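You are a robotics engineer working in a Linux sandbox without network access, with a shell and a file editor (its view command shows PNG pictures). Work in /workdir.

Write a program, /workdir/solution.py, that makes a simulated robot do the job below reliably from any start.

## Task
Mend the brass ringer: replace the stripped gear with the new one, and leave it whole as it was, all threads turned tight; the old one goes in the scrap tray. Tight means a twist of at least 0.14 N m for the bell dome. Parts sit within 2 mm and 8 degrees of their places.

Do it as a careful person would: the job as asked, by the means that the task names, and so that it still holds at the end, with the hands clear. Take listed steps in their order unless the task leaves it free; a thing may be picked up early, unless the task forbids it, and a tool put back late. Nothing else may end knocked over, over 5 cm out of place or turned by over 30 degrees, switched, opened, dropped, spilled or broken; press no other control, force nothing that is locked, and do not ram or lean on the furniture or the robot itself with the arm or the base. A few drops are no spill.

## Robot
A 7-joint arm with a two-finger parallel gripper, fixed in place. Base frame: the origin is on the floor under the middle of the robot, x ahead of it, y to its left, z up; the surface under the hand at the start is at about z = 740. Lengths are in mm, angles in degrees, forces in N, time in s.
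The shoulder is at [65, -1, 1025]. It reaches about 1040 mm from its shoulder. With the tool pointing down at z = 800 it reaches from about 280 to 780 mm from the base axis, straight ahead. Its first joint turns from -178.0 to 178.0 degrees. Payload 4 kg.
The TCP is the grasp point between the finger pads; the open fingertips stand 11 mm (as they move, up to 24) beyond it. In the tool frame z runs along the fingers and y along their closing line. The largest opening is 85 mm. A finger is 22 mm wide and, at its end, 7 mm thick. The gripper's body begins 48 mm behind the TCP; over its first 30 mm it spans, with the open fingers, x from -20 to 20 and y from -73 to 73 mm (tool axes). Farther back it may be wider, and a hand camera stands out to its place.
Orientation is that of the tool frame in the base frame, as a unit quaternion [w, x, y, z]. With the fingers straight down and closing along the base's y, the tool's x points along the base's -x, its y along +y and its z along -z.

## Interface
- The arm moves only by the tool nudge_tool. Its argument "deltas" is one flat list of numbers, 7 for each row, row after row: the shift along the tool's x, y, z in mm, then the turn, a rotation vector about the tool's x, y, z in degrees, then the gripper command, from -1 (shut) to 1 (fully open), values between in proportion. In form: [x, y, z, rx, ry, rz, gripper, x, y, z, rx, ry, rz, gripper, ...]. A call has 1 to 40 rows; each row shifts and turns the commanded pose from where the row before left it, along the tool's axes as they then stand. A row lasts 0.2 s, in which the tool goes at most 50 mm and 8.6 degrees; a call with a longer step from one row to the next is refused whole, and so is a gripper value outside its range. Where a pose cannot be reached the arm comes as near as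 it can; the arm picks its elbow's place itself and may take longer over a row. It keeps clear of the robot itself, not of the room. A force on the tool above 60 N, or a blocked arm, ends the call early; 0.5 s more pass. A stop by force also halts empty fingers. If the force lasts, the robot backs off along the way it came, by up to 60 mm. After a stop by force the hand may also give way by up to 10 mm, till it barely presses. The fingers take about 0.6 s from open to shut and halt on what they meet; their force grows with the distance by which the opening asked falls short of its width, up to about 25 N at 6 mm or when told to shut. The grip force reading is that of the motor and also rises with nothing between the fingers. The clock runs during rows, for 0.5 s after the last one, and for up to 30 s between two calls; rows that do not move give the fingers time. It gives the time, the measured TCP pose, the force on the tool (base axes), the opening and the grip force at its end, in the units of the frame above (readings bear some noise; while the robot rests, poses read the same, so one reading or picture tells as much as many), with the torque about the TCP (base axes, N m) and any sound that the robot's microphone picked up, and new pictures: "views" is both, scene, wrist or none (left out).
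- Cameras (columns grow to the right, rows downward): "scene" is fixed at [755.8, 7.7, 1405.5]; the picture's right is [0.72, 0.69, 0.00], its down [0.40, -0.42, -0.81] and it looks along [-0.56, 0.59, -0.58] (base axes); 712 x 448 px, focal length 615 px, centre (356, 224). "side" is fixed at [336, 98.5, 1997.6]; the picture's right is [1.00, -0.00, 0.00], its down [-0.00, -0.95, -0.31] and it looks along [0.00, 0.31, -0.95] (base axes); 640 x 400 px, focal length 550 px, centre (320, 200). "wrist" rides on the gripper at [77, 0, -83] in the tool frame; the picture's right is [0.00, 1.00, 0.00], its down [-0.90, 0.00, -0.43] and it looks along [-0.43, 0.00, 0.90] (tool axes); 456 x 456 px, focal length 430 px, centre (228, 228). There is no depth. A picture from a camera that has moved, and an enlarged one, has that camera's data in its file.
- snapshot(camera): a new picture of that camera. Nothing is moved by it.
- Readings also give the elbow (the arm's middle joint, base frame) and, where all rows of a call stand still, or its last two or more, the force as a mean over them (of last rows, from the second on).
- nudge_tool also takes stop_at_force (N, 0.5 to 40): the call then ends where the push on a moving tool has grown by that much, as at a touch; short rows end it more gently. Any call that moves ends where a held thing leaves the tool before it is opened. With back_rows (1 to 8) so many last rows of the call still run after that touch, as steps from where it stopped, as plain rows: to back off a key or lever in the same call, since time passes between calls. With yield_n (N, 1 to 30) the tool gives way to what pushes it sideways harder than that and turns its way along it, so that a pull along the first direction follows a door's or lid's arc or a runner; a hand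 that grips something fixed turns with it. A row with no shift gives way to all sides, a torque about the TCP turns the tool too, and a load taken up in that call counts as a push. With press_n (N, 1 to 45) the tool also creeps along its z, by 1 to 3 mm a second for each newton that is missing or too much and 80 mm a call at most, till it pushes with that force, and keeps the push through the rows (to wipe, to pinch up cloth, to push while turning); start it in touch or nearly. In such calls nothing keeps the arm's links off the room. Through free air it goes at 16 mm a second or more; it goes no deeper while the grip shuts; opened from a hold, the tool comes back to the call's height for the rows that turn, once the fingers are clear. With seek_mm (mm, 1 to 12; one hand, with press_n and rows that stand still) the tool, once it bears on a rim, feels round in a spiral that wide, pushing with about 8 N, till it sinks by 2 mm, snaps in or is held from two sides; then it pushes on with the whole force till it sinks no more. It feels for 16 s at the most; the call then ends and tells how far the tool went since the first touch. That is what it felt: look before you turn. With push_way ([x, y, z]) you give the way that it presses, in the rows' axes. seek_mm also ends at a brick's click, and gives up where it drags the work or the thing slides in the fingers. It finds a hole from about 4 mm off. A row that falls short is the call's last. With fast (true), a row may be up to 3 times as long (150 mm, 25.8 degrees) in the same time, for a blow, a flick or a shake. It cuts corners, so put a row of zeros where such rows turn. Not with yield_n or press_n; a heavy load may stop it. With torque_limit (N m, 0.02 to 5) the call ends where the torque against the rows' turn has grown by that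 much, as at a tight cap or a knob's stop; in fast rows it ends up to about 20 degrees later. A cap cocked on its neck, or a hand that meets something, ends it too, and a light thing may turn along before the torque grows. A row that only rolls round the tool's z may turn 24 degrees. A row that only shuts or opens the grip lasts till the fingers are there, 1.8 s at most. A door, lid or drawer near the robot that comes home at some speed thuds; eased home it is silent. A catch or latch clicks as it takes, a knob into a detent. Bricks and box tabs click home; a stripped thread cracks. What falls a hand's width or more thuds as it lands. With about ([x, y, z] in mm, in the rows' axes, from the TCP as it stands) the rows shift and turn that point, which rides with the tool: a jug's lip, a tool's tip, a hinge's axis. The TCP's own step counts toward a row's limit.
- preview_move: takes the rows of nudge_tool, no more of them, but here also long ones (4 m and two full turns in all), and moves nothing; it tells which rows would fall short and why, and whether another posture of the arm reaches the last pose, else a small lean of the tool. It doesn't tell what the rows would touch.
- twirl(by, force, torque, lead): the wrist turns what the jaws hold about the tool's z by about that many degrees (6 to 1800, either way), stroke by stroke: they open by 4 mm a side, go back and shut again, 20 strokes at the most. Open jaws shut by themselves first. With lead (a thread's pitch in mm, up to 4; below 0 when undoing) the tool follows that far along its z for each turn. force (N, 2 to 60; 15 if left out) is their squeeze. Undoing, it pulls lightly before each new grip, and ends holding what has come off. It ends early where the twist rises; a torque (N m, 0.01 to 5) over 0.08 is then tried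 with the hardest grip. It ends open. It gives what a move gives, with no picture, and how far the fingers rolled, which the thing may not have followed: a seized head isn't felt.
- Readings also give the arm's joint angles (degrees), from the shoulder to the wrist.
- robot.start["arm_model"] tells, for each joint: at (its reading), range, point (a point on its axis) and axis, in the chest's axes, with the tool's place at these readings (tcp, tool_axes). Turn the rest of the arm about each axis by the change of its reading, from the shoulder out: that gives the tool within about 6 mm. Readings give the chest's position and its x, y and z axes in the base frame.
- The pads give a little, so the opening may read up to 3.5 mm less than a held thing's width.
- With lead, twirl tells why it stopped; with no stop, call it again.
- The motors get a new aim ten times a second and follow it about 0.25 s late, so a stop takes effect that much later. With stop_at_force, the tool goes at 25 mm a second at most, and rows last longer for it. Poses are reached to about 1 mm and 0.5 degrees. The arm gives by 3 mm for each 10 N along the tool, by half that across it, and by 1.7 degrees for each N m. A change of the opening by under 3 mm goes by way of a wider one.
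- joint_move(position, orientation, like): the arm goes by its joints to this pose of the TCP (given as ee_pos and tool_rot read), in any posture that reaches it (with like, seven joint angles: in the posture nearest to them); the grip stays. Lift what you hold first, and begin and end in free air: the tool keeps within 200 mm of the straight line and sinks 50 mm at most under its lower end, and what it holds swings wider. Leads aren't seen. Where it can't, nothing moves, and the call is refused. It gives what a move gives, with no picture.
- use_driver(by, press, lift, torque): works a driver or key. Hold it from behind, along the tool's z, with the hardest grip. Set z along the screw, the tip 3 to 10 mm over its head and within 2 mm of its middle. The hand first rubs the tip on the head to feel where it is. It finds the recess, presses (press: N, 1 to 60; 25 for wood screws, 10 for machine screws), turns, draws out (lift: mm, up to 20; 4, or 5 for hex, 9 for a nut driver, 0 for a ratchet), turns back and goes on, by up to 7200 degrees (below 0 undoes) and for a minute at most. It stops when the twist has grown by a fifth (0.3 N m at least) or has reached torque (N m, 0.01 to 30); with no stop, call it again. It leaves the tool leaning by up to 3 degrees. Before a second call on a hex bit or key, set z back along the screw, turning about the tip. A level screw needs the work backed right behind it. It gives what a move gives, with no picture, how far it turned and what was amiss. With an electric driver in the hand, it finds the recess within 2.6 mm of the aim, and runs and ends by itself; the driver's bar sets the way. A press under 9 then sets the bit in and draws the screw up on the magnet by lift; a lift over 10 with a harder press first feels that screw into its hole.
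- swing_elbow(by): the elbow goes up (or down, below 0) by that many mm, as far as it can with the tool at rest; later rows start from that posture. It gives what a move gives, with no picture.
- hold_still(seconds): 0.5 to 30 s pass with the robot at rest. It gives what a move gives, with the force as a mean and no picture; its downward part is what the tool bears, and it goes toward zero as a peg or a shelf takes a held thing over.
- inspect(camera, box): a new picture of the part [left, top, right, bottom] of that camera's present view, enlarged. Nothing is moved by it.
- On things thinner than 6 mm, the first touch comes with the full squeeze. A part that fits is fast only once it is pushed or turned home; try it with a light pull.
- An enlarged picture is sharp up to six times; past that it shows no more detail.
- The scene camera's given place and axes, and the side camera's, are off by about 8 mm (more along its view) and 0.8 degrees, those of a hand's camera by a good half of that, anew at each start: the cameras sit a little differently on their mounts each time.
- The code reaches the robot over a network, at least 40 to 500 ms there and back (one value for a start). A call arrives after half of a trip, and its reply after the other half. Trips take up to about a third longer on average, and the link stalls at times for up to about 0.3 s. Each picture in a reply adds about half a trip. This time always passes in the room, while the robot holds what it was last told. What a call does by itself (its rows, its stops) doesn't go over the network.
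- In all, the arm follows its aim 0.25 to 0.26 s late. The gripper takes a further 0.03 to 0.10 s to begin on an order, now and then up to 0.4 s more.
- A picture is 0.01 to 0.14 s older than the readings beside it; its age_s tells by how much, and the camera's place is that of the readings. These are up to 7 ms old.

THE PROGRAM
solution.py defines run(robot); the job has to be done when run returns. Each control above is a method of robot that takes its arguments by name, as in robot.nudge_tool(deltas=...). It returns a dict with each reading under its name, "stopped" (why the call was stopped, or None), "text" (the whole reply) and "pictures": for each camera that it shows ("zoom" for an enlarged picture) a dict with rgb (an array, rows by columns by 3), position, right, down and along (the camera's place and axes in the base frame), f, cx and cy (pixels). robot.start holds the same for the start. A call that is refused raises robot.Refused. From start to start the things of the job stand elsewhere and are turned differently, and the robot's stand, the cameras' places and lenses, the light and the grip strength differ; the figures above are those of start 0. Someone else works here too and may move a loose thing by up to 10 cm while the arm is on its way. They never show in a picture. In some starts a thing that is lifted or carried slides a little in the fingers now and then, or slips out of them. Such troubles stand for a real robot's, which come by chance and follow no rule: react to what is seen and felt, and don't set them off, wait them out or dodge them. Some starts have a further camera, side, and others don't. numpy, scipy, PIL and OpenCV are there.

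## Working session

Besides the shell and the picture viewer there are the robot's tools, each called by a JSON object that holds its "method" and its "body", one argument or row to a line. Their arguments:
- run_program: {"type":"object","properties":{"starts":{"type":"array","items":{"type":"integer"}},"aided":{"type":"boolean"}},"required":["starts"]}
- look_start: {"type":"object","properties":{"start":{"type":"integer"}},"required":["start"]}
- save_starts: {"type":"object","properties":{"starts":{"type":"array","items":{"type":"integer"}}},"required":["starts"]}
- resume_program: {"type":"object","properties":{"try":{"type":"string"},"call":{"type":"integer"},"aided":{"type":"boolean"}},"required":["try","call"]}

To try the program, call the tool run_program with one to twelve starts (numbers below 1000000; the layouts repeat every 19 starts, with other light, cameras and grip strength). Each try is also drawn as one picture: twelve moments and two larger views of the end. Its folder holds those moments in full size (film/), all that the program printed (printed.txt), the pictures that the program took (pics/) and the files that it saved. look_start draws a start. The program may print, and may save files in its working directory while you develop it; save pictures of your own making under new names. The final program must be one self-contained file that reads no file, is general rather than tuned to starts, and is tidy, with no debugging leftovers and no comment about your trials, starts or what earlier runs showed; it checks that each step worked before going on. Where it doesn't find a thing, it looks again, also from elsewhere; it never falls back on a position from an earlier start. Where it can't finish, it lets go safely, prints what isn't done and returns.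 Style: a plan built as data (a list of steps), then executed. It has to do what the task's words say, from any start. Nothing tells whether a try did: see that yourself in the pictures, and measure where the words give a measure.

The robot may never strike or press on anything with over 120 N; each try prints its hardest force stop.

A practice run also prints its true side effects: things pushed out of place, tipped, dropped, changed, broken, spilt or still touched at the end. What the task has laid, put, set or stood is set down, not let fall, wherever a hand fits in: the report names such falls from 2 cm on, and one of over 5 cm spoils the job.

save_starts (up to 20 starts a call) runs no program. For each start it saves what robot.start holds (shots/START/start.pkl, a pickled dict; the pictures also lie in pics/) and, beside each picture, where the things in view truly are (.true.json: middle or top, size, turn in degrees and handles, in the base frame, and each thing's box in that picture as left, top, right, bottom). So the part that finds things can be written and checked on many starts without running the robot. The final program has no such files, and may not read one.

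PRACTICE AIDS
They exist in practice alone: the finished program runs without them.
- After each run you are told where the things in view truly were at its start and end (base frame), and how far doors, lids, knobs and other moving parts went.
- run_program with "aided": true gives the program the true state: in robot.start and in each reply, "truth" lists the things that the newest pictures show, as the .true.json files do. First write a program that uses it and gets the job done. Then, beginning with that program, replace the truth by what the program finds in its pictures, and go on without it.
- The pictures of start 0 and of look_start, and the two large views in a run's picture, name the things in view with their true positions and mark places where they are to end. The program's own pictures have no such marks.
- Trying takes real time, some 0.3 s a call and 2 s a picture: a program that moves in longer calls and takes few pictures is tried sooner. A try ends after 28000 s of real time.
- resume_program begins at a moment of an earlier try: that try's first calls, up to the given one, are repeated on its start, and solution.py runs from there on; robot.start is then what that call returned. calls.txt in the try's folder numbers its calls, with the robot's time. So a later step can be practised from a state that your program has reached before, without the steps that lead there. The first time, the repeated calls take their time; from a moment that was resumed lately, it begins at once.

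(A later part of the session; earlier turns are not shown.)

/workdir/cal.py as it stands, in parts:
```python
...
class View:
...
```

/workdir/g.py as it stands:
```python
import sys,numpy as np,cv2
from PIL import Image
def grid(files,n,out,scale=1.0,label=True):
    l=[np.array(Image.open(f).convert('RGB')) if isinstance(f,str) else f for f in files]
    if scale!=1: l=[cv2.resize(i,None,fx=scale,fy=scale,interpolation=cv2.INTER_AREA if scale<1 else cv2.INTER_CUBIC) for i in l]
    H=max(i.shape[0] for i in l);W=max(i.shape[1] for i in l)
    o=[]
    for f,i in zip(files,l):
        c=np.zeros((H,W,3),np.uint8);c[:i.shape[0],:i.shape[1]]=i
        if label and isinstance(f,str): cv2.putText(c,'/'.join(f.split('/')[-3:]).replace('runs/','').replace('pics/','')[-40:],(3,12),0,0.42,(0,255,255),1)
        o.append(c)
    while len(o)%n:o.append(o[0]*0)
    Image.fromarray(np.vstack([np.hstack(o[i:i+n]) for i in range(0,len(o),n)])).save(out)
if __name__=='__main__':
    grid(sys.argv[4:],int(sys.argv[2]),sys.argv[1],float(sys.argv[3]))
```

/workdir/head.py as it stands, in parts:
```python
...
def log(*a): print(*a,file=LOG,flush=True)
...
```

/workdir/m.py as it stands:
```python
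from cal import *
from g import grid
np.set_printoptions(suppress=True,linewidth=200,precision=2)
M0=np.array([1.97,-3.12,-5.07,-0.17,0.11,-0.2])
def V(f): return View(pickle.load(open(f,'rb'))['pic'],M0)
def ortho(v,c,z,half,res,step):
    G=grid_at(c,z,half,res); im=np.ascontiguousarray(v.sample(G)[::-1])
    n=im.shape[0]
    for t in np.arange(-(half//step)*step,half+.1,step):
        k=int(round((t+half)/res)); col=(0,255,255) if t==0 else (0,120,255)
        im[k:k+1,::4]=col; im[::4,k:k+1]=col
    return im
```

```bash
cd /workdir && for s in 0 1 4 5 7 17; do echo == $s; cat runs/018_start$s/printed.txt | cut -c1-200 | head -12; done; ls runs/00[679]_start0/*.pkl runs/01[0-7]_start0/*.pkl | tr '\n' ' '; python -c "
from g import grid
import pickle,glob
fs=['runs/006_start0/x_f1w0.pkl','runs/006_start0/x_f2w.pkl']+[f'runs/007_start0/x_{n}.pkl' for n in ('g1','g4','g50')]+[f'runs/009_start0/x_h{n}.pkl' for n in range(1,8)]
grid([pickle.load(open(f,'rb'))['pic']['rgb'] for f in fs],4,'v/a.png',0.6)
for f in fs:
    d=pickle.load(open(f,'rb')); print(f,d['pic']['rgb'].shape,d['pic']['f'],d['p'])
"
```

```text
== 0
LOST bell dome at [281.9 566.3 894.7] -> [280.0, 568.0, 829.0] 0 ringer [280. 568. 826.] None
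moved near bell striker [151. 457. 747.] [ 89. 467. 747.]
the twist at the wrist rose to the torque asked for
== 1
LOST bell dome at [333.2 470.9 895.1] -> [330.0, 468.0, 829.0] 0 ringer [330. 468. 826.] None
missed new gear 0.0
GIVE UP {'name': 'new gear', 'centre': [298.0, 423.0, 747.0], 'size': [17.0, 16.0, 12.0], 'yaw': 4.0, 'tilt': 22, 'foot_top_z': [737.0, 757.0]}
== 4
retry new gear
retry new gear
the twist at the wrist rose to the torque asked for
== 5
LOST bell dome at [329.4 418.7 894.1] -> [330.0, 418.0, 829.0] 0 ringer [330. 418. 826.] None
the twist at the wrist rose to the torque asked for
== 7
the twist at the wrist rose to the torque asked for
== 17
LOST bell dome at [ 522.7 -422.1  894.6] -> [522.0, -423.0, 829.0] 0 ringer [ 522. -423.  826.] None
the twist at the wrist rose to the torque asked for
runs/006_start0/x_f0s.pkl runs/006_start0/x_f0w.pkl runs/006_start0/x_f1w0.pkl runs/006_start0/x_f1w1.pkl runs/006_start0/x_f1w2.pkl runs/006_start0/x_f2w.pkl runs/006_start0/x_f3w.pkl runs/006_start0/x_f4w.pkl runs/006_start0/x_f5s.pkl runs/007_start0/x_g0.pkl runs/007_start0/x_g1.pkl runs/007_start0/x_g1s.pkl runs/007_start0/x_g2.pkl runs/007_start0/x_g2s.pkl runs/007_start0/x_g3s.pkl runs/007_start0/x_g4.pkl runs/007_start0/x_g4s.pkl runs/007_start0/x_g50.pkl runs/007_start0/x_g51.pkl runs/007_start0/x_g52.pkl runs/007_start0/x_g6s.pkl runs/009_start0/x_h1.pkl runs/009_start0/x_h1s.pkl runs/009_start0/x_h2.pkl runs/009_start0/x_h2s.pkl runs/009_start0/x_h3.pkl runs/009_start0/x_h4.pkl runs/009_start0/x_h5.pkl runs/009_start0/x_h6.pkl runs/009_start0/x_h7.pkl runs/009_start0/x_h7s.pkl runs/010_start0/x_i00.pkl runs/010_start0/x_i01.pkl runs/010_start0/x_i02.pkl runs/010_start0/x_i03.pkl runs/010_start0/x_i04.pkl runs/010_start0/x_i05.pkl runs/010_start0/x_i06.pkl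 runs/010_start0/x_i07.pkl runs/010_start0/x_i08.pkl runs/010_start0/x_i09.pkl runs/010_start0/x_i10.pkl runs/010_start0/x_i11.pkl runs/010_start0/x_i12.pkl runs/011_start0/x_i00.pkl runs/011_start0/x_i01.pkl runs/011_start0/x_i02.pkl runs/011_start0/x_i03.pkl runs/011_start0/x_i04.pkl runs/011_start0/x_i10.pkl runs/011_start0/x_i11.pkl runs/012_start0/x_j0.pkl runs/012_start0/x_j100.pkl runs/012_start0/x_j101.pkl runs/012_start0/x_j102.pkl runs/012_start0/x_j103.pkl runs/012_start0/x_j104.pkl runs/012_start0/x_j105.pkl runs/012_start0/x_j106.pkl runs/012_start0/x_j107.pkl runs/012_start0/x_j108.pkl runs/012_start0/x_j109.pkl runs/012_start0/x_j2.pkl runs/012_start0/x_j3.pkl runs/013_start0/x_k100.pkl runs/013_start0/x_k101.pkl runs/013_start0/x_k102.pkl runs/013_start0/x_k103.pkl runs/013_start0/x_k104.pkl runs/013_start0/x_k105.pkl runs/013_start0/x_k106.pkl runs/013_start0/x_k107.pkl runs/013_start0/x_k108.pkl runs/013_start0/x_k109.pkl runs/013_start0/x_k110.pkl runs/013_start0/x_k111.pkl runs/013_start0/x_k20s.pkl runs/014_start0/x_k2.pkl runs/014_start0/x_k20s.pkl runs/014_start0/x_k21s.pkl runs/014_start0/x_k3.pkl runs/015_start0/x_k2.pkl runs/015_start0/x_k20s.pkl runs/015_start0/x_k21s.pkl runs/015_start0/x_k22s.pkl runs/015_start0/x_k3.pkl runs/017_start0/x_j100.pkl runs/017_start0/x_j101.pkl runs/017_start0/x_j102.pkl runs/017_start0/x_j103.pkl runs/017_start0/x_j104.pkl runs/017_start0/x_j105.pkl runs/017_start0/x_j106.pkl runs/017_start0/x_j107.pkl runs/017_start0/x_j108.pkl runs/017_start0/x_j109.pkl runs/006_start0/x_f1w0.pkl (456, 456, 3) 1153.0 [283.  566.4 869.5]
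runs/006_start0/x_f2w.pkl (456, 456, 3) 1031.7 [309.  620.  869.8]
runs/007_start0/x_g1.pkl (456, 456, 3) 891.0 [279.8 568.5 838.6]
runs/007_start0/x_g4.pkl (456, 456, 3) 1306.8 [217.4 481.4 822.5]
runs/007_start0/x_g50.pkl (456, 456, 3) 1306.8 [295.1 568.4 870. ]
runs/009_start0/x_h1.pkl (456, 456, 3) 1633.4 [295.6 567.9 837.9]
runs/009_start0/x_h2.pkl (456, 456, 3) 1633.4 [297.  567.2 872.3]
runs/009_start0/x_h3.pkl (456, 456, 3) 1633.4 [486.2 532.  861.9]
runs/009_start0/x_h4.pkl (456, 456, 3) 1960.1 [296.9 568.1 869.1]
runs/009_start0/x_h5.pkl (456, 456, 3) 1960.1 [303.2 490.2 791. ]
runs/009_start0/x_h6.pkl (456, 456, 3) 1633.4 [303.9 489.  771.2]
runs/009_start0/x_h7.pkl (456, 456, 3) 1633.4 [295.6 567.6 854.8]
```

View /workdir/v/a.png

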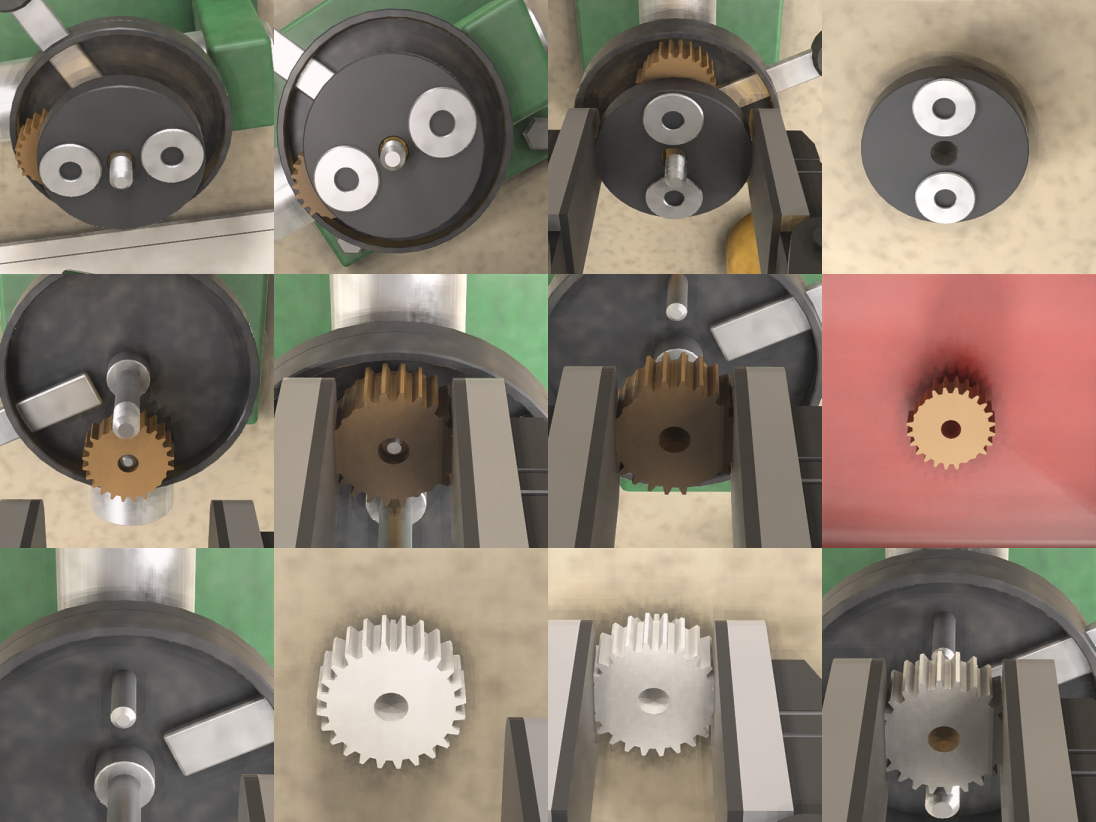

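```bash
cd /workdir && cat > t1.py <<'E'
from m import *
for s in (0,4):
  for f in sorted(glob.glob(f'runs/018_start{s}/p*.pkl'))[:24:2]:
    d=pickle.load(open(f,'rb'))
    if d['pic']['rgb'].shape[1]!=456: continue
    v=View(d['pic']); R=d['rot']
    print(s,f[-16:],d['pos'],R.T@(v.pos-d['pos']),Rot.from_matrix(R.T@v.axes).as_euler('zyx',degrees=True), d['pic'].get('age_s'))
print(d['pic'].keys(), d['pic']['position'],d['pic']['right'])
E
python t1.py
```

```text
0 /p01_survey0.pkl [279.3 567.3 997.4] [ 75.96  -0.38 -83.47] [ 89.99 -25.52  -0.02] 0.025
0 /p03_survey2.pkl [ 279.3  567.7 1000.2] [ 77.38   0.45 -83.48] [ 89.78 -25.46  -0.04] 0.02
0 /p05_survey4.pkl [278.8 566.6 911.3] [ 77.98  -0.3  -83.75] [ 89.8  -25.56  -0.2 ] 0.022
0 rt0/p07_dome.pkl [280.6 567.1 880.5] [ 77.87   0.26 -83.15] [ 89.88 -25.49  -0.2 ] 0.022
0 rt0/p09_lost.pkl [281.4 564.  923.2] [ 77.26  -0.74 -84.05] [ 89.95 -25.46  -0.04] 0.048
0 11_near_dome.pkl [280.  568.5 864.5] [ 78.07   0.4  -83.58] [ 89.92 -25.58  -0.01] 0.026
0 p13_put_dome.pkl [149.  538.8 796.5] [ 77.87   0.58 -83.95] [ 89.96 -25.55  -0.1 ] 0.04
0 15_over_iker.pkl [280.8 567.7 880.1] [ 77.53   0.29 -83.66] [ 89.83 -25.47  -0.15] 0.032
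0 17_hand_iker.pkl [150.4 457.  787.5] [ 78.     0.38 -83.8 ] [ 89.98 -25.48  -0.07] 0.022
0 19_over_gear.pkl [300.6 568.8 877.4] [ 77.54   0.58 -83.35] [ 89.91 -25.45   0.04] 0.035
0 p23_put_gear.pkl [483.6 533.6 810.7] [ 77.46   0.91 -83.45] [ 89.94 -25.59  -0.07] 0.019
4 /p01_survey0.pkl [ 370.7 -331.9  997.3] [ 79.13  -0.09 -82.89] [ 89.87 -25.49   0.03] 0.023
4 /p03_survey2.pkl [ 366.9 -329.1  999.3] [ 77.18  -0.08 -83.19] [ 90.04 -25.49  -0.03] 0.054
4 /p05_survey4.pkl [ 368.3 -331.   908.9] [ 77.58  -1.11 -83.33] [ 89.92 -25.42  -0.08] 0.047
4 rt4/p07_dome.pkl [ 367.5 -330.4  880. ] [ 78.08   1.02 -83.21] [ 90.18 -25.51   0.13] 0.048
4 p09_put_dome.pkl [ 338.3 -199.2  803.8] [ 77.81   1.16 -82.8 ] [ 89.97 -25.49  -0.04] 0.046
4 11_over_iker.pkl [ 368.2 -330.   879.2] [ 78.12   1.04 -83.09] [ 89.96 -25.5    0.01] 0.053
4 13_hand_iker.pkl [ 258.  -199.5  787.9] [ 78.12   0.84 -83.49] [ 89.91 -25.46  -0.08] 0.041
4 15_over_gear.pkl [ 369.4 -347.   877.7] [ 77.31   1.27 -83.84] [ 89.96 -25.35   0.26] 0.055
4 p19_put_gear.pkl [ 351.6 -473.3  805.9] [ 77.73   0.31 -82.88] [ 89.91 -25.54  -0.01] 0.022
4 21_near_gear.pkl [ 248.5 -321.   795.7] [ 77.88   0.84 -83.47] [ 90.01 -25.53  -0.03] 0.053
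4 _fitted_gear.pkl [ 368.3 -346.4  871.3] [ 78.     0.95 -82.8 ] [ 89.92 -25.51   0.08] 0.038
dict_keys(['position', 'right', 'down', 'along', 'f', 'cx', 'cy', 'age_s', 'rgb']) [ 367.8 -424.4  954.1] [-1. -0.  0.]
```

```bash
cd /workdir && cat > t2.py <<'E'
from m import *
L=[]
for f,c,z in [('runs/009_start0/x_h5.pkl',(302.6,490),752.3),('runs/009_start0/x_h3.pkl',(485,533),756.3),('runs/007_start0/x_g50.pkl',(296.8,567.5),818.3),('runs/007_start0/x_g51.pkl',(296.8,567.5),818.3),('runs/009_start0/x_h4.pkl',(296.8,567.5),817.3),('runs/009_start0/x_h7.pkl',(296,567.5),835.3)]:
    L.append(ortho(V(f),c,z,13,0.05,2))
grid(L,3,'v/a.png')
E
python t2.py
```

```text
(no output)
```

View /workdir/v/a.png

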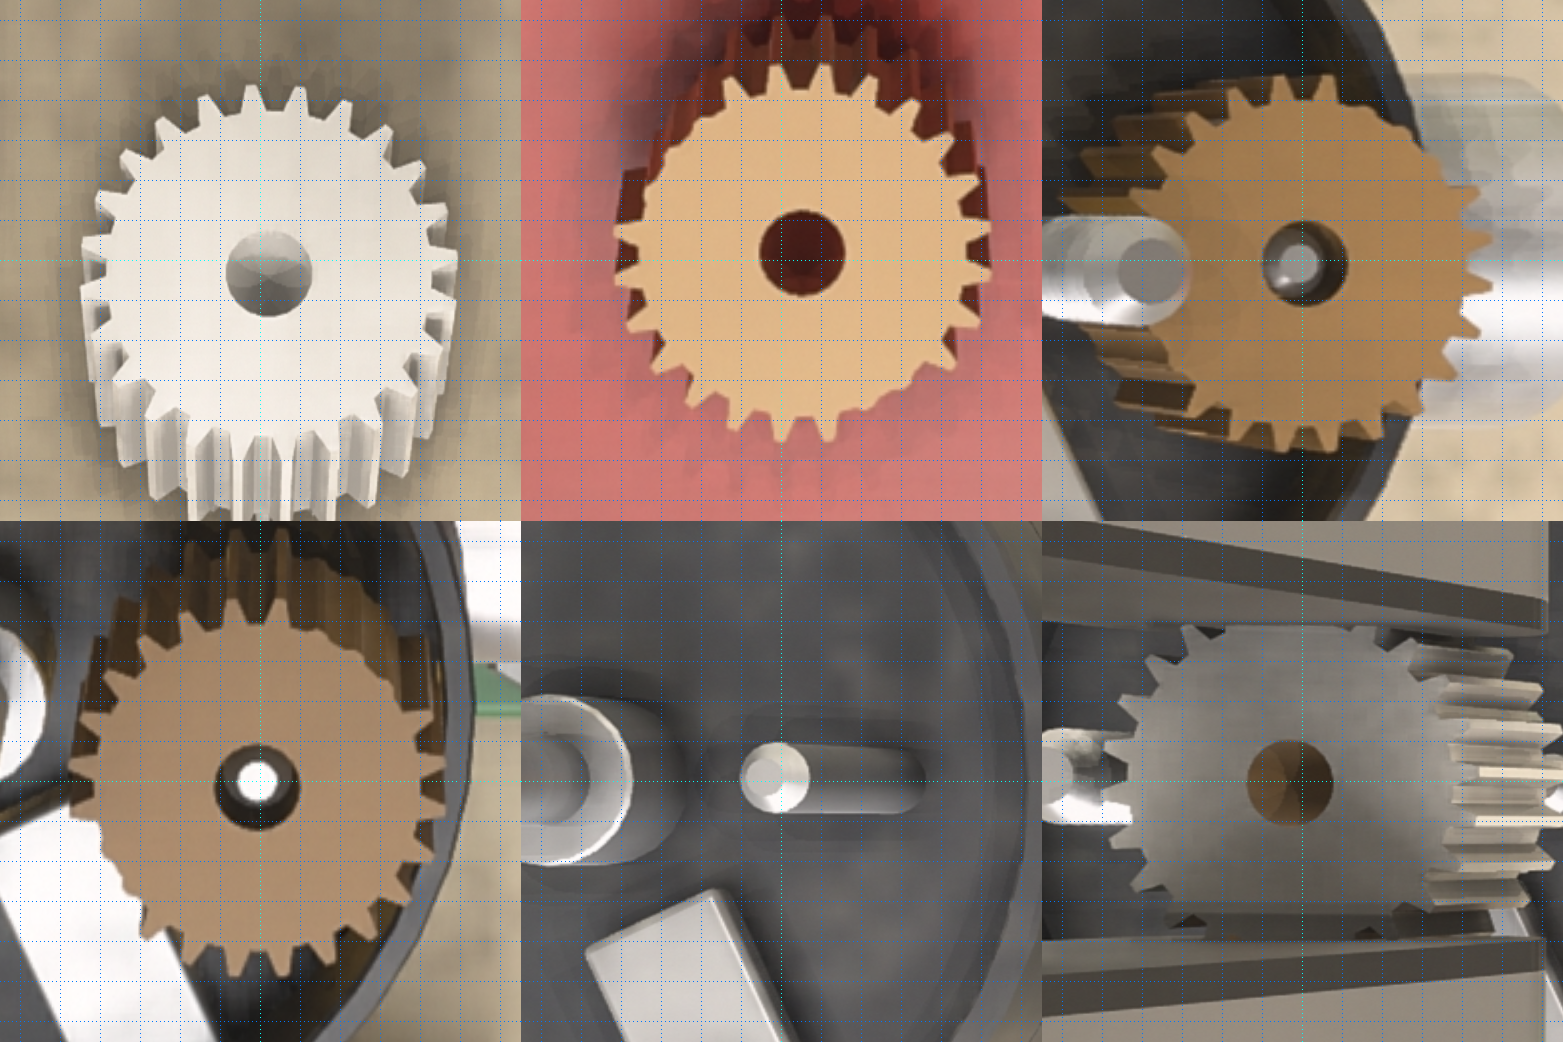

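```bash
cd /workdir && python -c "
from g import grid
import pickle,glob
fs=['runs/006_start0/x_f0s.pkl','runs/006_start0/x_f0w.pkl','runs/006_start0/x_f5s.pkl','runs/013_start0/x_k100.pkl','runs/014_start0/x_k2.pkl','runs/014_start0/x_k20s.pkl','runs/007_start0/x_g2s.pkl','runs/009_start0/x_h7s.pkl','runs/018_start4/p08_hand_dome.pkl','runs/018_start4/p09_put_dome.pkl','runs/018_start4/p10_open.pkl','runs/018_start7/p22_fit_gear.pkl']
grid([pickle.load(open(f,'rb'))['pic']['rgb'][:456,:456] for f in fs],4,'v/a.png',0.85)
for f in fs:
    d=pickle.load(open(f,'rb')); print(f,d['pic']['rgb'].shape,d['pic']['f'])
"
```

```text
runs/006_start0/x_f0s.pkl (448, 712, 3) 3446.4
runs/006_start0/x_f0w.pkl (456, 456, 3) 429.9
runs/006_start0/x_f5s.pkl (448, 712, 3) 4595.2
runs/013_start0/x_k100.pkl (456, 456, 3) 653.4
runs/014_start0/x_k2.pkl (448, 712, 3) 3446.4
runs/014_start0/x_k20s.pkl (448, 712, 3) 3446.4
runs/007_start0/x_g2s.pkl (448, 712, 3) 3938.8
runs/009_start0/x_h7s.pkl (448, 712, 3) 4595.2
runs/018_start4/p08_hand_dome.pkl (456, 456, 3) 429.9
runs/018_start4/p09_put_dome.pkl (456, 456, 3) 429.9
runs/018_start4/p10_open.pkl (456, 456, 3) 429.9
runs/018_start7/p22_fit_gear.pkl (456, 456, 3) 429.9
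```

View /workdir/v/a.png

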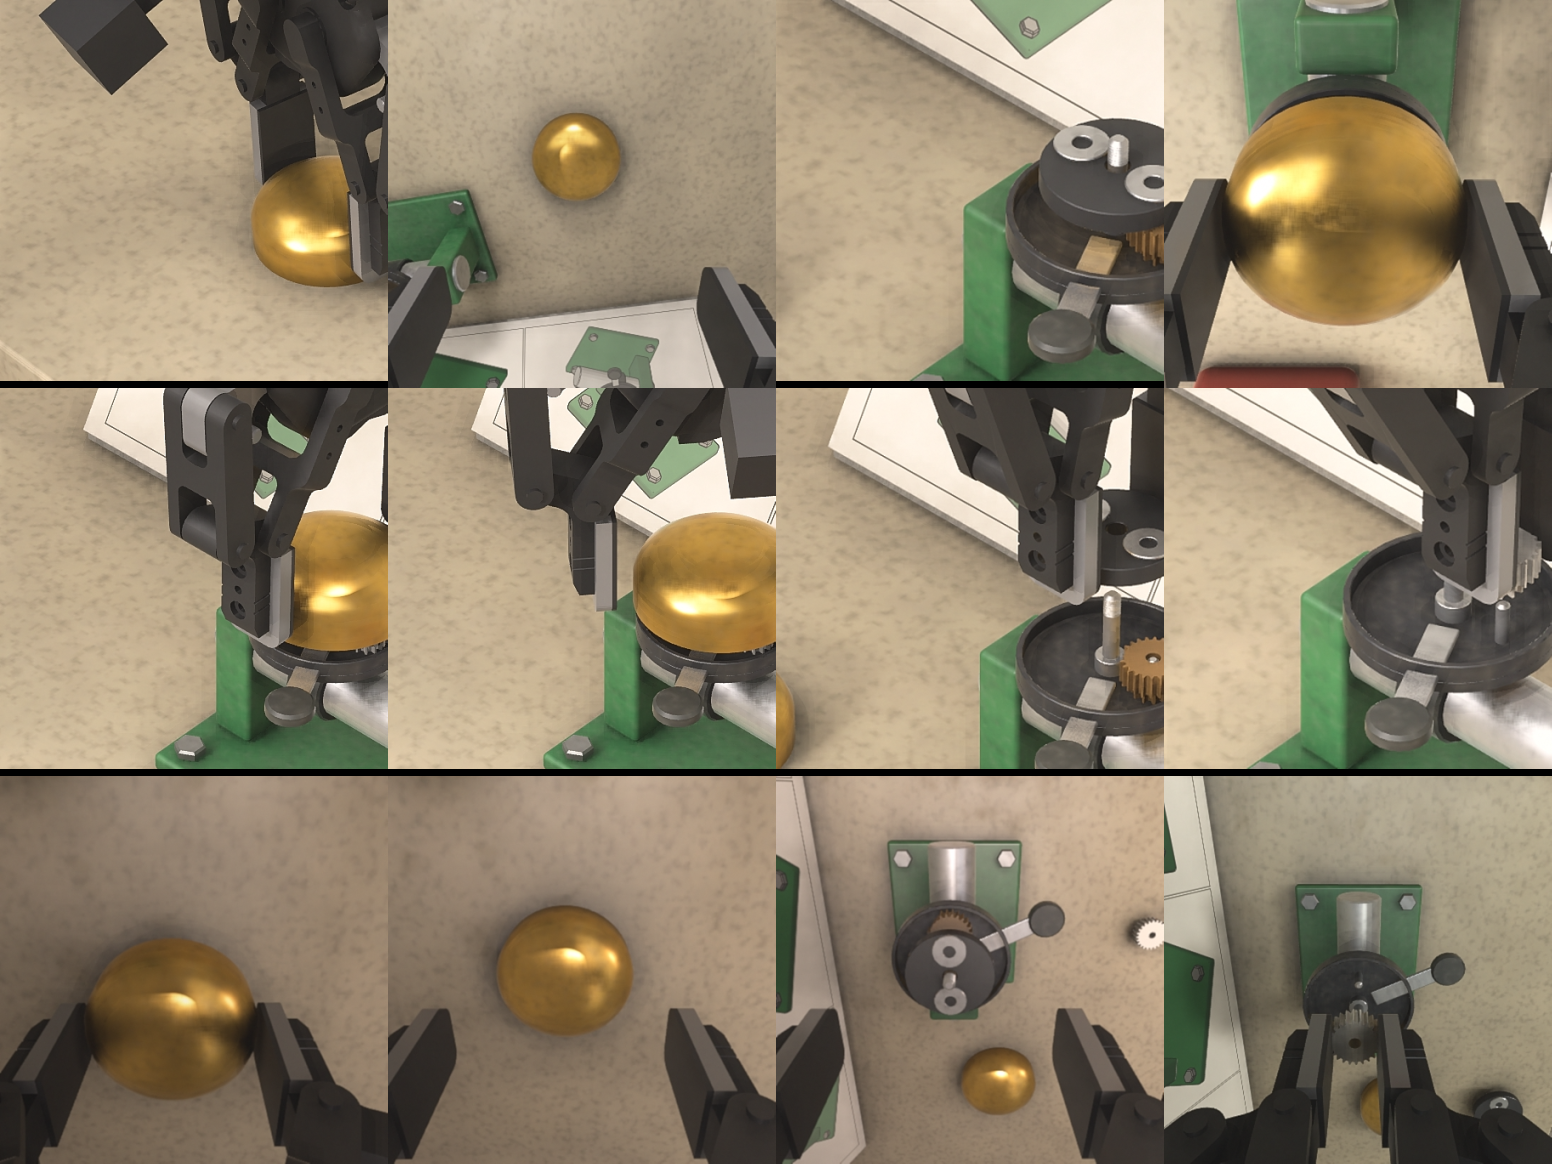

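```bash
cd /workdir && ls runs/009_start0/pics | head -12; cat runs/009_start0/pics/$(ls runs/009_start0/pics | grep json | sed -n 5p); echo; ls runs/018_start4/pics | head; cut -c1-220 runs/018_start4/calls.txt | sed -n 1,12p; cut -c1-250 runs/018_start4/log.txt | sed -n 14,24p; cat shots/0/pics/000_wrist.json
```

```text
098_zoom.json
098_zoom.png
102_wrist.json
102_wrist.png
103_zoom.json
103_zoom.png
104_scene.json
104_scene.png
105_zoom.json
105_zoom.png
107_zoom.json
107_zoom.png
{"position": [755.8, 7.7, 1405.5], "right": [0.7217, 0.6922, 0.0], "down": [0.403, -0.4202, -0.813], "along": [-0.5628, 0.5868, -0.5822], "f": 4595.2, "cx": 87.2, "cy": -74.7, "age_s": 0.036}
000_scene.json
000_scene.png
000_side.json
000_side.png
000_wrist.json
000_wrist.png
002_wrist.json
002_wrist.png
005_wrist.json
005_wrist.png
1 2.5 s nudge_tool
2 2.9 s snapshot
3 6.6 s nudge_tool
4 7.0 s snapshot
5 10.6 s nudge_tool
6 11.0 s snapshot
7 14.5 s nudge_tool
8 15.0 s snapshot
9 17.9 s nudge_tool
10 18.3 s snapshot
11 24.1 s nudge_tool
12 24.5 s snapshot
26.3 [368.1, -329.5, 909.5] [0.4, 0.0, -0.1] 72.2 0.0 -53.9 []
29.0 [367.5, -330.4, 880.0] [-0.5, 0.2, -0.2] 72.2 0.0 -32.4 []
look dome [('new gear', [249.0, -321.0, 746.0], 0), ('bell dome', [368.0, -330.0, 826.0], 0)]
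31.6 [367.9, -329.8, 836.1] [-0.6, 0.6, 0.7] 72.2 0.1 -31.5 []
76.9 [368.1, -329.9, 838.5] [-0.1, -0.5, 0.1] 70.3 0.1 160.8 ['fingers rolled: -600.0', 'strokes: 4']
78.6 [368.1, -330.1, 836.5] [-0.8, 0.2, 0.0] 71.8 0.1 160.6 []
145.1 [368.1, -330.0, 838.5] [0.2, 0.0, 0.0] 70.1 0.1 65.1 ['fingers rolled: -600.0', 'strokes: 5']
146.7 [368.1, -330.0, 838.4] [0.1, -0.2, -0.5] 71.9 0.1 65.1 []
200.6 [367.9, -330.0, 841.5] [0.5, -0.3, 0.0] 69.8 0.0 36.9 ['fingers rolled: -327.0', 'strokes: 6', 'stopped: it turns too hard, or the strokes slip, at about 1.04 N m']
202.2 [367.0, -330.4, 839.1] [-0.6, 0.7, 0.1] 72.9 0.1 37.0 []
276.0 [368.3, -329.9, 842.6] [-0.2, -0.2, -0.5] 69.2 0.0 -1.4 ['fingers rolled: -310.0', 'strokes: 8']
{"position": [102.2, 423.3, 1152.8], "right": [-0.0002, 1.0, -0.0004], "down": [0.9028, 0.0003, 0.4299], "along": [0.4299, -0.0003, -0.9028], "f": 429.9, "cx": 228.0, "cy": 228.0, "age_s": 0.021}
```

```bash
cd /workdir && cat > vis.py <<'E'
import itertools
from dataclasses import dataclass, field

import cv2
import numpy as np
from scipy.optimize import least_squares
from scipy.spatial.transform import Rotation

UP = np.array([0.0, 0.0, 1.0])
FLAT = np.array([1.0, 1.0, 0.0])

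def wrap(angle):
    return (angle + 180) % 360 - 180

def unit(v):
    return v / np.maximum(np.linalg.norm(v, axis=-1, keepdims=True), 1e-9)

def heading_of(v):
    return float(np.degrees(np.arctan2(v[1], v[0])))

def level(heading):
    a = np.radians(heading)
    return np.stack([np.cos(a), np.sin(a), np.zeros_like(a)], -1)

def turn(vector):
    """Rotation matrices for rotation vectors in degrees."""
    return Rotation.from_rotvec(np.array(vector, float), degrees=True).as_matrix()

def swing(a, b):
    """The shortest rotation vector, in degrees, that takes direction a to b."""
    normal = np.cross(a, b)
    return unit(normal) * np.degrees(np.arctan2(np.linalg.norm(normal), a @ b))

@dataclass
class Pose:
    pos: np.ndarray
    rot: np.ndarray
    match: float = 0.0

    def place(self, points):
        return self.pos + points @ self.rot.T

    def local(self, points):
        return (points - self.pos) @ self.rot

    @property
    def axis(self):
        return self.rot[:, 2]

    @property
    def tilt(self):
        return float(np.linalg.norm(swing(UP, self.axis)))

    @property
    def yaw(self):
        return heading_of(turn(swing(self.axis, UP)) @ self.rot[:, 0])

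class View:
    """A picture together with the place of its camera."""

    def __init__(self, picture, mount=np.zeros(6)):
        self.rgb = picture["rgb"]
        self.log = np.log(self.rgb.astype(np.float32) + 16)
        self.f = picture["f"]
        self.centre = np.array([picture["cx"], picture["cy"]]) - 0.5
        axes = np.column_stack([picture["right"], picture["down"], picture["along"]])
        self.given = Pose(np.array(picture["position"], float), Rotation.from_matrix(axes).as_matrix())
        self.remount(mount)

    def remount(self, mount):
        self.eye = Pose(self.given.place(mount[:3]), self.given.rot @ turn(mount[3:6]))

    def project(self, points):
        v = self.eye.local(points)
        return self.centre + self.f * v[..., :2] / np.maximum(v[..., 2:], 1e-3)

    def on_level(self, pixels, z):
        flat = (np.asarray(pixels, float) - self.centre) / self.f
        rays = np.concatenate([flat, np.ones_like(flat[..., :1])], -1) @ self.eye.rot.T
        return self.eye.pos + rays * (z - self.eye.pos[2]) / rays[..., 2:]

    def scale(self, point):
        """Pixels per millimetre at a point."""
        return self.f / max(self.eye.local(point)[2], 1.0)

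    def shows(self, points, margin=2):
        pixels = self.project(points)
        return np.all((pixels > margin) & (pixels < np.array(self.rgb.shape[1::-1]) - margin), -1)

    def sample(self, image, points):
        return pick_pixels(image, self.project(points))

def pick_pixels(image, pixels):
    return cv2.remap(image, pixels.astype(np.float32), None, cv2.INTER_LINEAR, borderMode=cv2.BORDER_REPLICATE)

def blur(image, sigma):
    return cv2.GaussianBlur(image, (0, 0), max(sigma, 0.6))

def circle(radius, z, count, x=0.0, y=0.0):
    """Edge points (point, tangent) round a level circle."""
    angles = (np.arange(count) + 0.5) * 360 / count
    return np.stack([radius * level(angles) + [x, y, z], level(angles + 90)], 1)

def polygon(corners, count):
    """Edge points along the sides of a closed polygon, so many to a side."""
    sides = np.roll(corners, -1, 0) - corners
    return np.concatenate([np.stack([corners + (k + 0.5) / count * sides, unit(sides)], 1) for k in range(count)])

def silhouette(profile, eye, count):
    """Edge points on the outline of a convex turned body, as seen from eye."""
    skin = np.concatenate([circle(r, z, 180)[:, 0] for r, z in profile])
    sight = unit(skin.mean(0) - eye)
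    across = unit(np.cross(sight, [0.3, 0.9, 0.1]))
    outward = level(np.arange(count) * 360 / count) @ np.array([across, np.cross(sight, across), sight])
    rays = (skin - eye) / ((skin - eye) @ sight)[:, None]
    return np.stack([skin[np.argmax(outward @ rays.T, 1)], np.cross(sight, outward)], 1)

def edge_pixels(view, edges, pos, rot):
    """Pixels and picture normals of edges, for one pose or a stack of poses."""
    points = pos[..., None, :] + edges[:, 0] @ np.swapaxes(rot, -1, -2)
    pixels = view.project(points)
    along = unit(view.project(points + 0.1 * edges[:, 1] @ np.swapaxes(rot, -1, -2)) - pixels)
    return pixels, along[..., ::-1] * [1, -1]

def edge_match(view, edges, pos, rot, grain):
    """For a stack of poses: how well the picture's edges run along the model's (0: by chance, 1: fully)."""
    sigma = max(grain * view.scale(pos.mean(0)), 0.9)
    soft = blur(view.log, sigma)
    gx, gy = (cv2.Sobel(soft, -1, *d, scale=sigma / 8) for d in ((1, 0), (0, 1)))
    xx, yy, xy = ((a * b).mean(-1) for a, b in ((gx, gx), (gy, gy), (gx, gy)))
    ways = np.dstack([xx - yy, 2 * xy]) / (xx + yy + 0.015 ** 2)[..., None]
    pixels, n = edge_pixels(view, edges, pos, rot)
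    seen = pick_pixels(ways, pixels)
    return (seen[..., 0] * (n[..., 0] ** 2 - n[..., 1] ** 2) + seen[..., 1] * 2 * n[..., 0] * n[..., 1]).mean(-1)

def nearest_edges(view, edges, pose, reach):
    """For each model edge: its picture normal, the strongest edge within reach along it, and a weight."""
    scale = view.scale(pose.pos)
    pixels, normals = edge_pixels(view, edges, pose.pos, pose.rot)
    span = max(reach * scale, 2.0)
    steps = np.linspace(-span, span, 25)
    soft = blur(view.log, span / 6)
    line = pixels[:, None] + steps[:, None] * normals[:, None]
    gap = max(span / 6, 0.8) * normals[:, None]
    change = np.linalg.norm(pick_pixels(soft, line + gap) - pick_pixels(soft, line - gap), axis=-1)
    a, b, c = change[:, :-2], change[:, 1:-1], change[:, 2:]
    peaks = np.sqrt(b) * ((b >= a) & (b > c)) * np.exp(-(steps[1:-1] / span) ** 2)
    at = np.arange(len(pixels)), peaks.argmax(1)
    shift = steps[1:-1][at[1]] + (steps[1] - steps[0]) * (a - c)[at] / np.minimum(2 * (a - 2 * b + c)[at], -1e-6) * (peaks[at] > 0)
    weight = (peaks[at] > 0) * np.minimum(b[at] / 0.12, 1) * view.shows(pose.place(edges[:, 0]), span)
    return normals, pixels + shift[:, None] * normals, weight
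E
cat > t3.py <<'E'
from vis import *
import pickle,glob
from g import grid
from cal import calibrate as cal0, View as V0
np.set_printoptions(suppress=True,linewidth=200,precision=2)
M0=np.array([1.97,-3.12,-5.07,-0.17,0.11,-0.2])
def V(f,M=M0): return View(pickle.load(open(f,'rb'))['pic'],M)
def draw(v,E,p,k=1):
    im=cv2.resize(v.rgb,None,fx=k,fy=k,interpolation=cv2.INTER_CUBIC)
    for q in v.project(p.place(E[:,0])): cv2.circle(im,tuple(int(round(t)) for t in (q+.5)*k-.5),1,(255,0,255),-1)
    return im
def geofit(views,model,x,reaches,sig):
    x=np.array(x,float); x0=x.copy()
    for reach in reaches:
        C=[]
        for v in views:
            E,p=model(x,v); C.append(nearest_edges(v,E,p,reach))
        def f(x):
            r=[]
            for v,(n,q,w) in zip(views,C):
                E,p=model(x,v); r.append(((v.project(p.place(E[:,0]))-q)*n).sum(-1)*w/v.scale(p.pos))
            return np.concatenate(r+[(x-x0)/sig*.1])
        s=least_squares(f,x,loss='cauchy',f_scale=reach/4,diff_step=None,x_scale=1.,jac='3-point'); x=s.x
        print(reach,x,np.median(abs(s.fun)).round(3))
    return x
if __name__=='__main__':
    # striker
    vs=[V(f'runs/006_start0/x_{n}.pkl') for n in ('f1w0','f1w1','f1w2','f2w','f3w','f4w')]
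    def model(x,v):
        E=np.concatenate([circle(x[4],0,40,x[6]),circle(x[4],0,40,-x[6]),circle(x[5],0,20,x[6]),circle(x[5],0,20,-x[6]),circle(x[7],x[8],60),circle(x[9],x[10],30),circle(x[11],x[12],90),circle(x[13],x[12],90)])
        return E,Pose(x[:3],turn(UP*x[3]))
    x=geofit(vs,model,[280.8,567.5,825.5,0,7,2.5,11.5,19,-1,1.6,8.5,27,-14.5,25.3],[1.5,1,.7,.5,.4,.3],3)
    grid([draw(v,*model(x,v)) for v in vs],3,'v/a.png')
E
python t3.py
```

```text
1.5 [281.03 567.4  825.62   0.08   6.92   2.46  11.5   18.82  -0.95   1.57   7.75  26.8  -14.35  25.16] 0.17
1 [281.06 567.41 825.61   0.06   6.95   2.47  11.5   18.81  -0.94   1.54   7.56  26.74 -14.27  25.15] 0.134
0.7 [281.07 567.41 825.6    0.06   6.96   2.46  11.49  18.8   -0.92   1.56   7.48  26.73 -14.25  25.13] 0.115
0.5 [281.07 567.42 825.6    0.07   6.96   2.46  11.5   18.81  -0.92   1.54   7.49  26.73 -14.24  25.12] 0.096
0.4 [281.07 567.41 825.61   0.02   6.96   2.46  11.49  18.8   -0.91   1.53   7.49  26.73 -14.23  25.14] 0.079
0.3 [281.07 567.4  825.61  -0.02   6.95   2.44  11.48  18.81  -0.89   1.53   7.49  26.72 -14.22  25.15] 0.062
```

View /workdir/v/a.png

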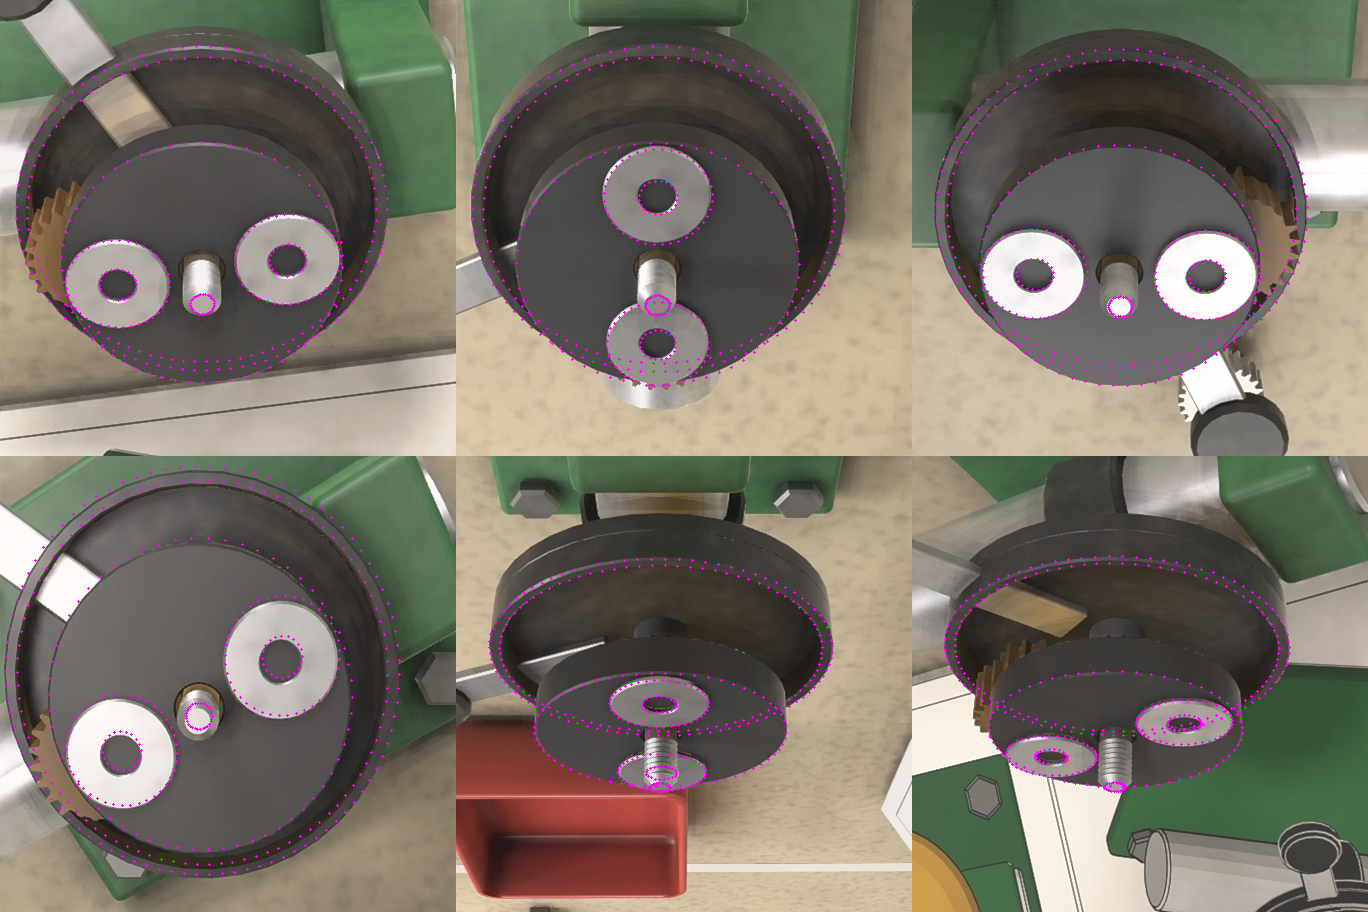

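```bash
cd /workdir && cat >> vis.py <<'E'

def refine(edges_of, views, guess, frame, spread, reaches):
    """Pull a pose onto the edges in the views. spread: how freely it may shift (mm) and turn (degrees) along frame's axes."""
    def moved(x):
        return guess.pos + x[..., :3] @ frame.T, turn(x[..., 3:] @ frame.T) @ guess.rot

    x = np.zeros(6)
    for reach in reaches:
        pose = Pose(*moved(x))
        slopes, misses, weights = [], [], []
        for view in views:
            edges = edges_of(pose.local(view.eye.pos), reach < FINE)
            normals, found, weight = nearest_edges(view, edges, pose, reach)
            pixels, _ = edge_pixels(view, edges, *moved(x + 0.01 * np.eye(7, 6, -1)))
            miss = ((found - pixels) * normals).sum(-1) / view.scale(pose.pos)
            slopes.append(100 * (miss[0] - miss[1:]).T)
            misses.append(miss[0])
            weights.append(weight)
        slope, miss, weight = map(np.concatenate, (slopes, misses, weights))
        step, stiff = np.zeros(6), 1 / np.square(spread)
        for _ in range(5):
            w = weight / (1 + ((miss - slope @ step) / (0.3 * reach)) ** 2) ** 2 / reach ** 2
            step = np.linalg.solve(slope.T * w @ slope + np.diag(stiff), slope.T @ (w * miss) - stiff * x)
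        x = x + step
    pose = Pose(*moved(x))
    pose.match = min(edge_match(view, edges_of(pose.local(view.eye.pos), True), pose.pos[None], pose.rot, 0.1)[0] for view in views)
    return pose
FINE=0.65
E
cat > t4.py <<'E'
from t3 import *
E=np.concatenate([circle(6.95,0,40,11.5),circle(6.95,0,40,-11.5),circle(2.45,0,20,11.5),circle(2.45,0,20,-11.5),circle(18.8,-.9,60)])
fs=[f'runs/006_start0/x_{n}.pkl' for n in ('f1w0','f1w1','f1w2','f2w','f3w','f4w')]+['runs/007_start0/x_g0.pkl','runs/007_start0/x_g1.pkl']
for f in fs:
    v=V(f); d=pickle.load(open(f,'rb'))
    g=Pose(np.array([281,567.4,825.6]),np.eye(3))
    p=refine(lambda e,f:E,[v],g,np.eye(3),[3,3,.01,.01,.01,5],[1.5,1,.6,.4,.3,.3])
    q=refine(lambda e,f:E,[v],g,np.eye(3),[3,3,5,.01,.01,5],[1.5,1,.6,.4,.3,.3])
    r=refine(lambda e,f:E,[v],g,np.eye(3),[3,3,5,10,10,5],[1.5,1,.6,.4,.3,.3])
    print(f[-10:],d['p'],v.eye.pos,p.pos,round(p.match,2),q.pos,round(q.match,2),r.pos,r.axis*57,'camtool',d['R'].T@(v.given.pos-d['p']))
E
python t4.py
```

```text
x_f1w0.pkl [283.  566.4 869.5] [267.91 485.61 956.24] [281.14 567.36 825.6 ] 0.92 [281.14 567.34 825.64] 0.92 [281.16 567.43 825.5 ] [ 0.34 -0.52 57.  ] camtool [ 77.18  -0.99 -83.5 ]
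x_f1w1.pkl [279.8 566.9 868.7] [198.7  568.57 955.53] [280.69 567.24 825.6 ] 0.85 [280.61 567.24 825.73] 0.85 [280.38 567.25 826.15] [ 0.61 -0.09 57.  ] camtool [ 75.93  -0.28 -83.75]
x_f1w2.pkl [279.8 568.2 869.7] [281.94 649.7  956.65] [280.91 567.42 825.6 ] 0.88 [280.85 566.5  824.3 ] 0.94 [280.83 566.45 824.12] [ 0.05  0.75 56.99] camtool [ 76.85   0.75 -83.37]
/x_f2w.pkl [309.  620.  869.8] [267.51 549.64 956.63] [281.42 567.67 825.6 ] 0.91 [281.53 567.75 825.22] 0.93 [281.55 567.74 825.52] [ 1.15  0.4  56.99] camtool [ 76.53  -0.94 -83.73]
/x_f3w.pkl [254.3 568.8 860. ] [140.95 570.26 894.21] [280.56 567.45 825.6 ] 0.79 [280.24 567.47 825.77] 0.79 [280.24 567.47 825.77] [ 0.02  0.04 57.  ] camtool [ 75.87  -0.2  -83.23]
/x_f4w.pkl [267.6 546.4 860.4] [209.73 448.23 894.37] [281.18 567.55 825.6 ] 0.85 [280.88 567.05 825.88] 0.85 [281.16 567.45 825.7 ] [ 0.29 -0.56 57.  ] camtool [ 76.23  -0.99 -83.6 ]
0/x_g0.pkl [280.  567.5 870.6] [362.3  565.44 957.44] [281.1  567.85 825.6 ] 0.88 [281.15 567.85 825.68] 0.88 [281.46 567.85 826.23] [-0.68  0.04 57.  ] camtool [ 77.47   0.25 -83.45]
0/x_g1.pkl [279.8 568.5 838.6] [362.48 565.5  925.64] [281.15 568.25 825.6 ] 0.85 [281.17 568.25 825.62] 0.85 [281.3  568.24 825.79] [-0.27  0.37 57.  ] camtool [ 77.7    0.53 -83.8 ]
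```

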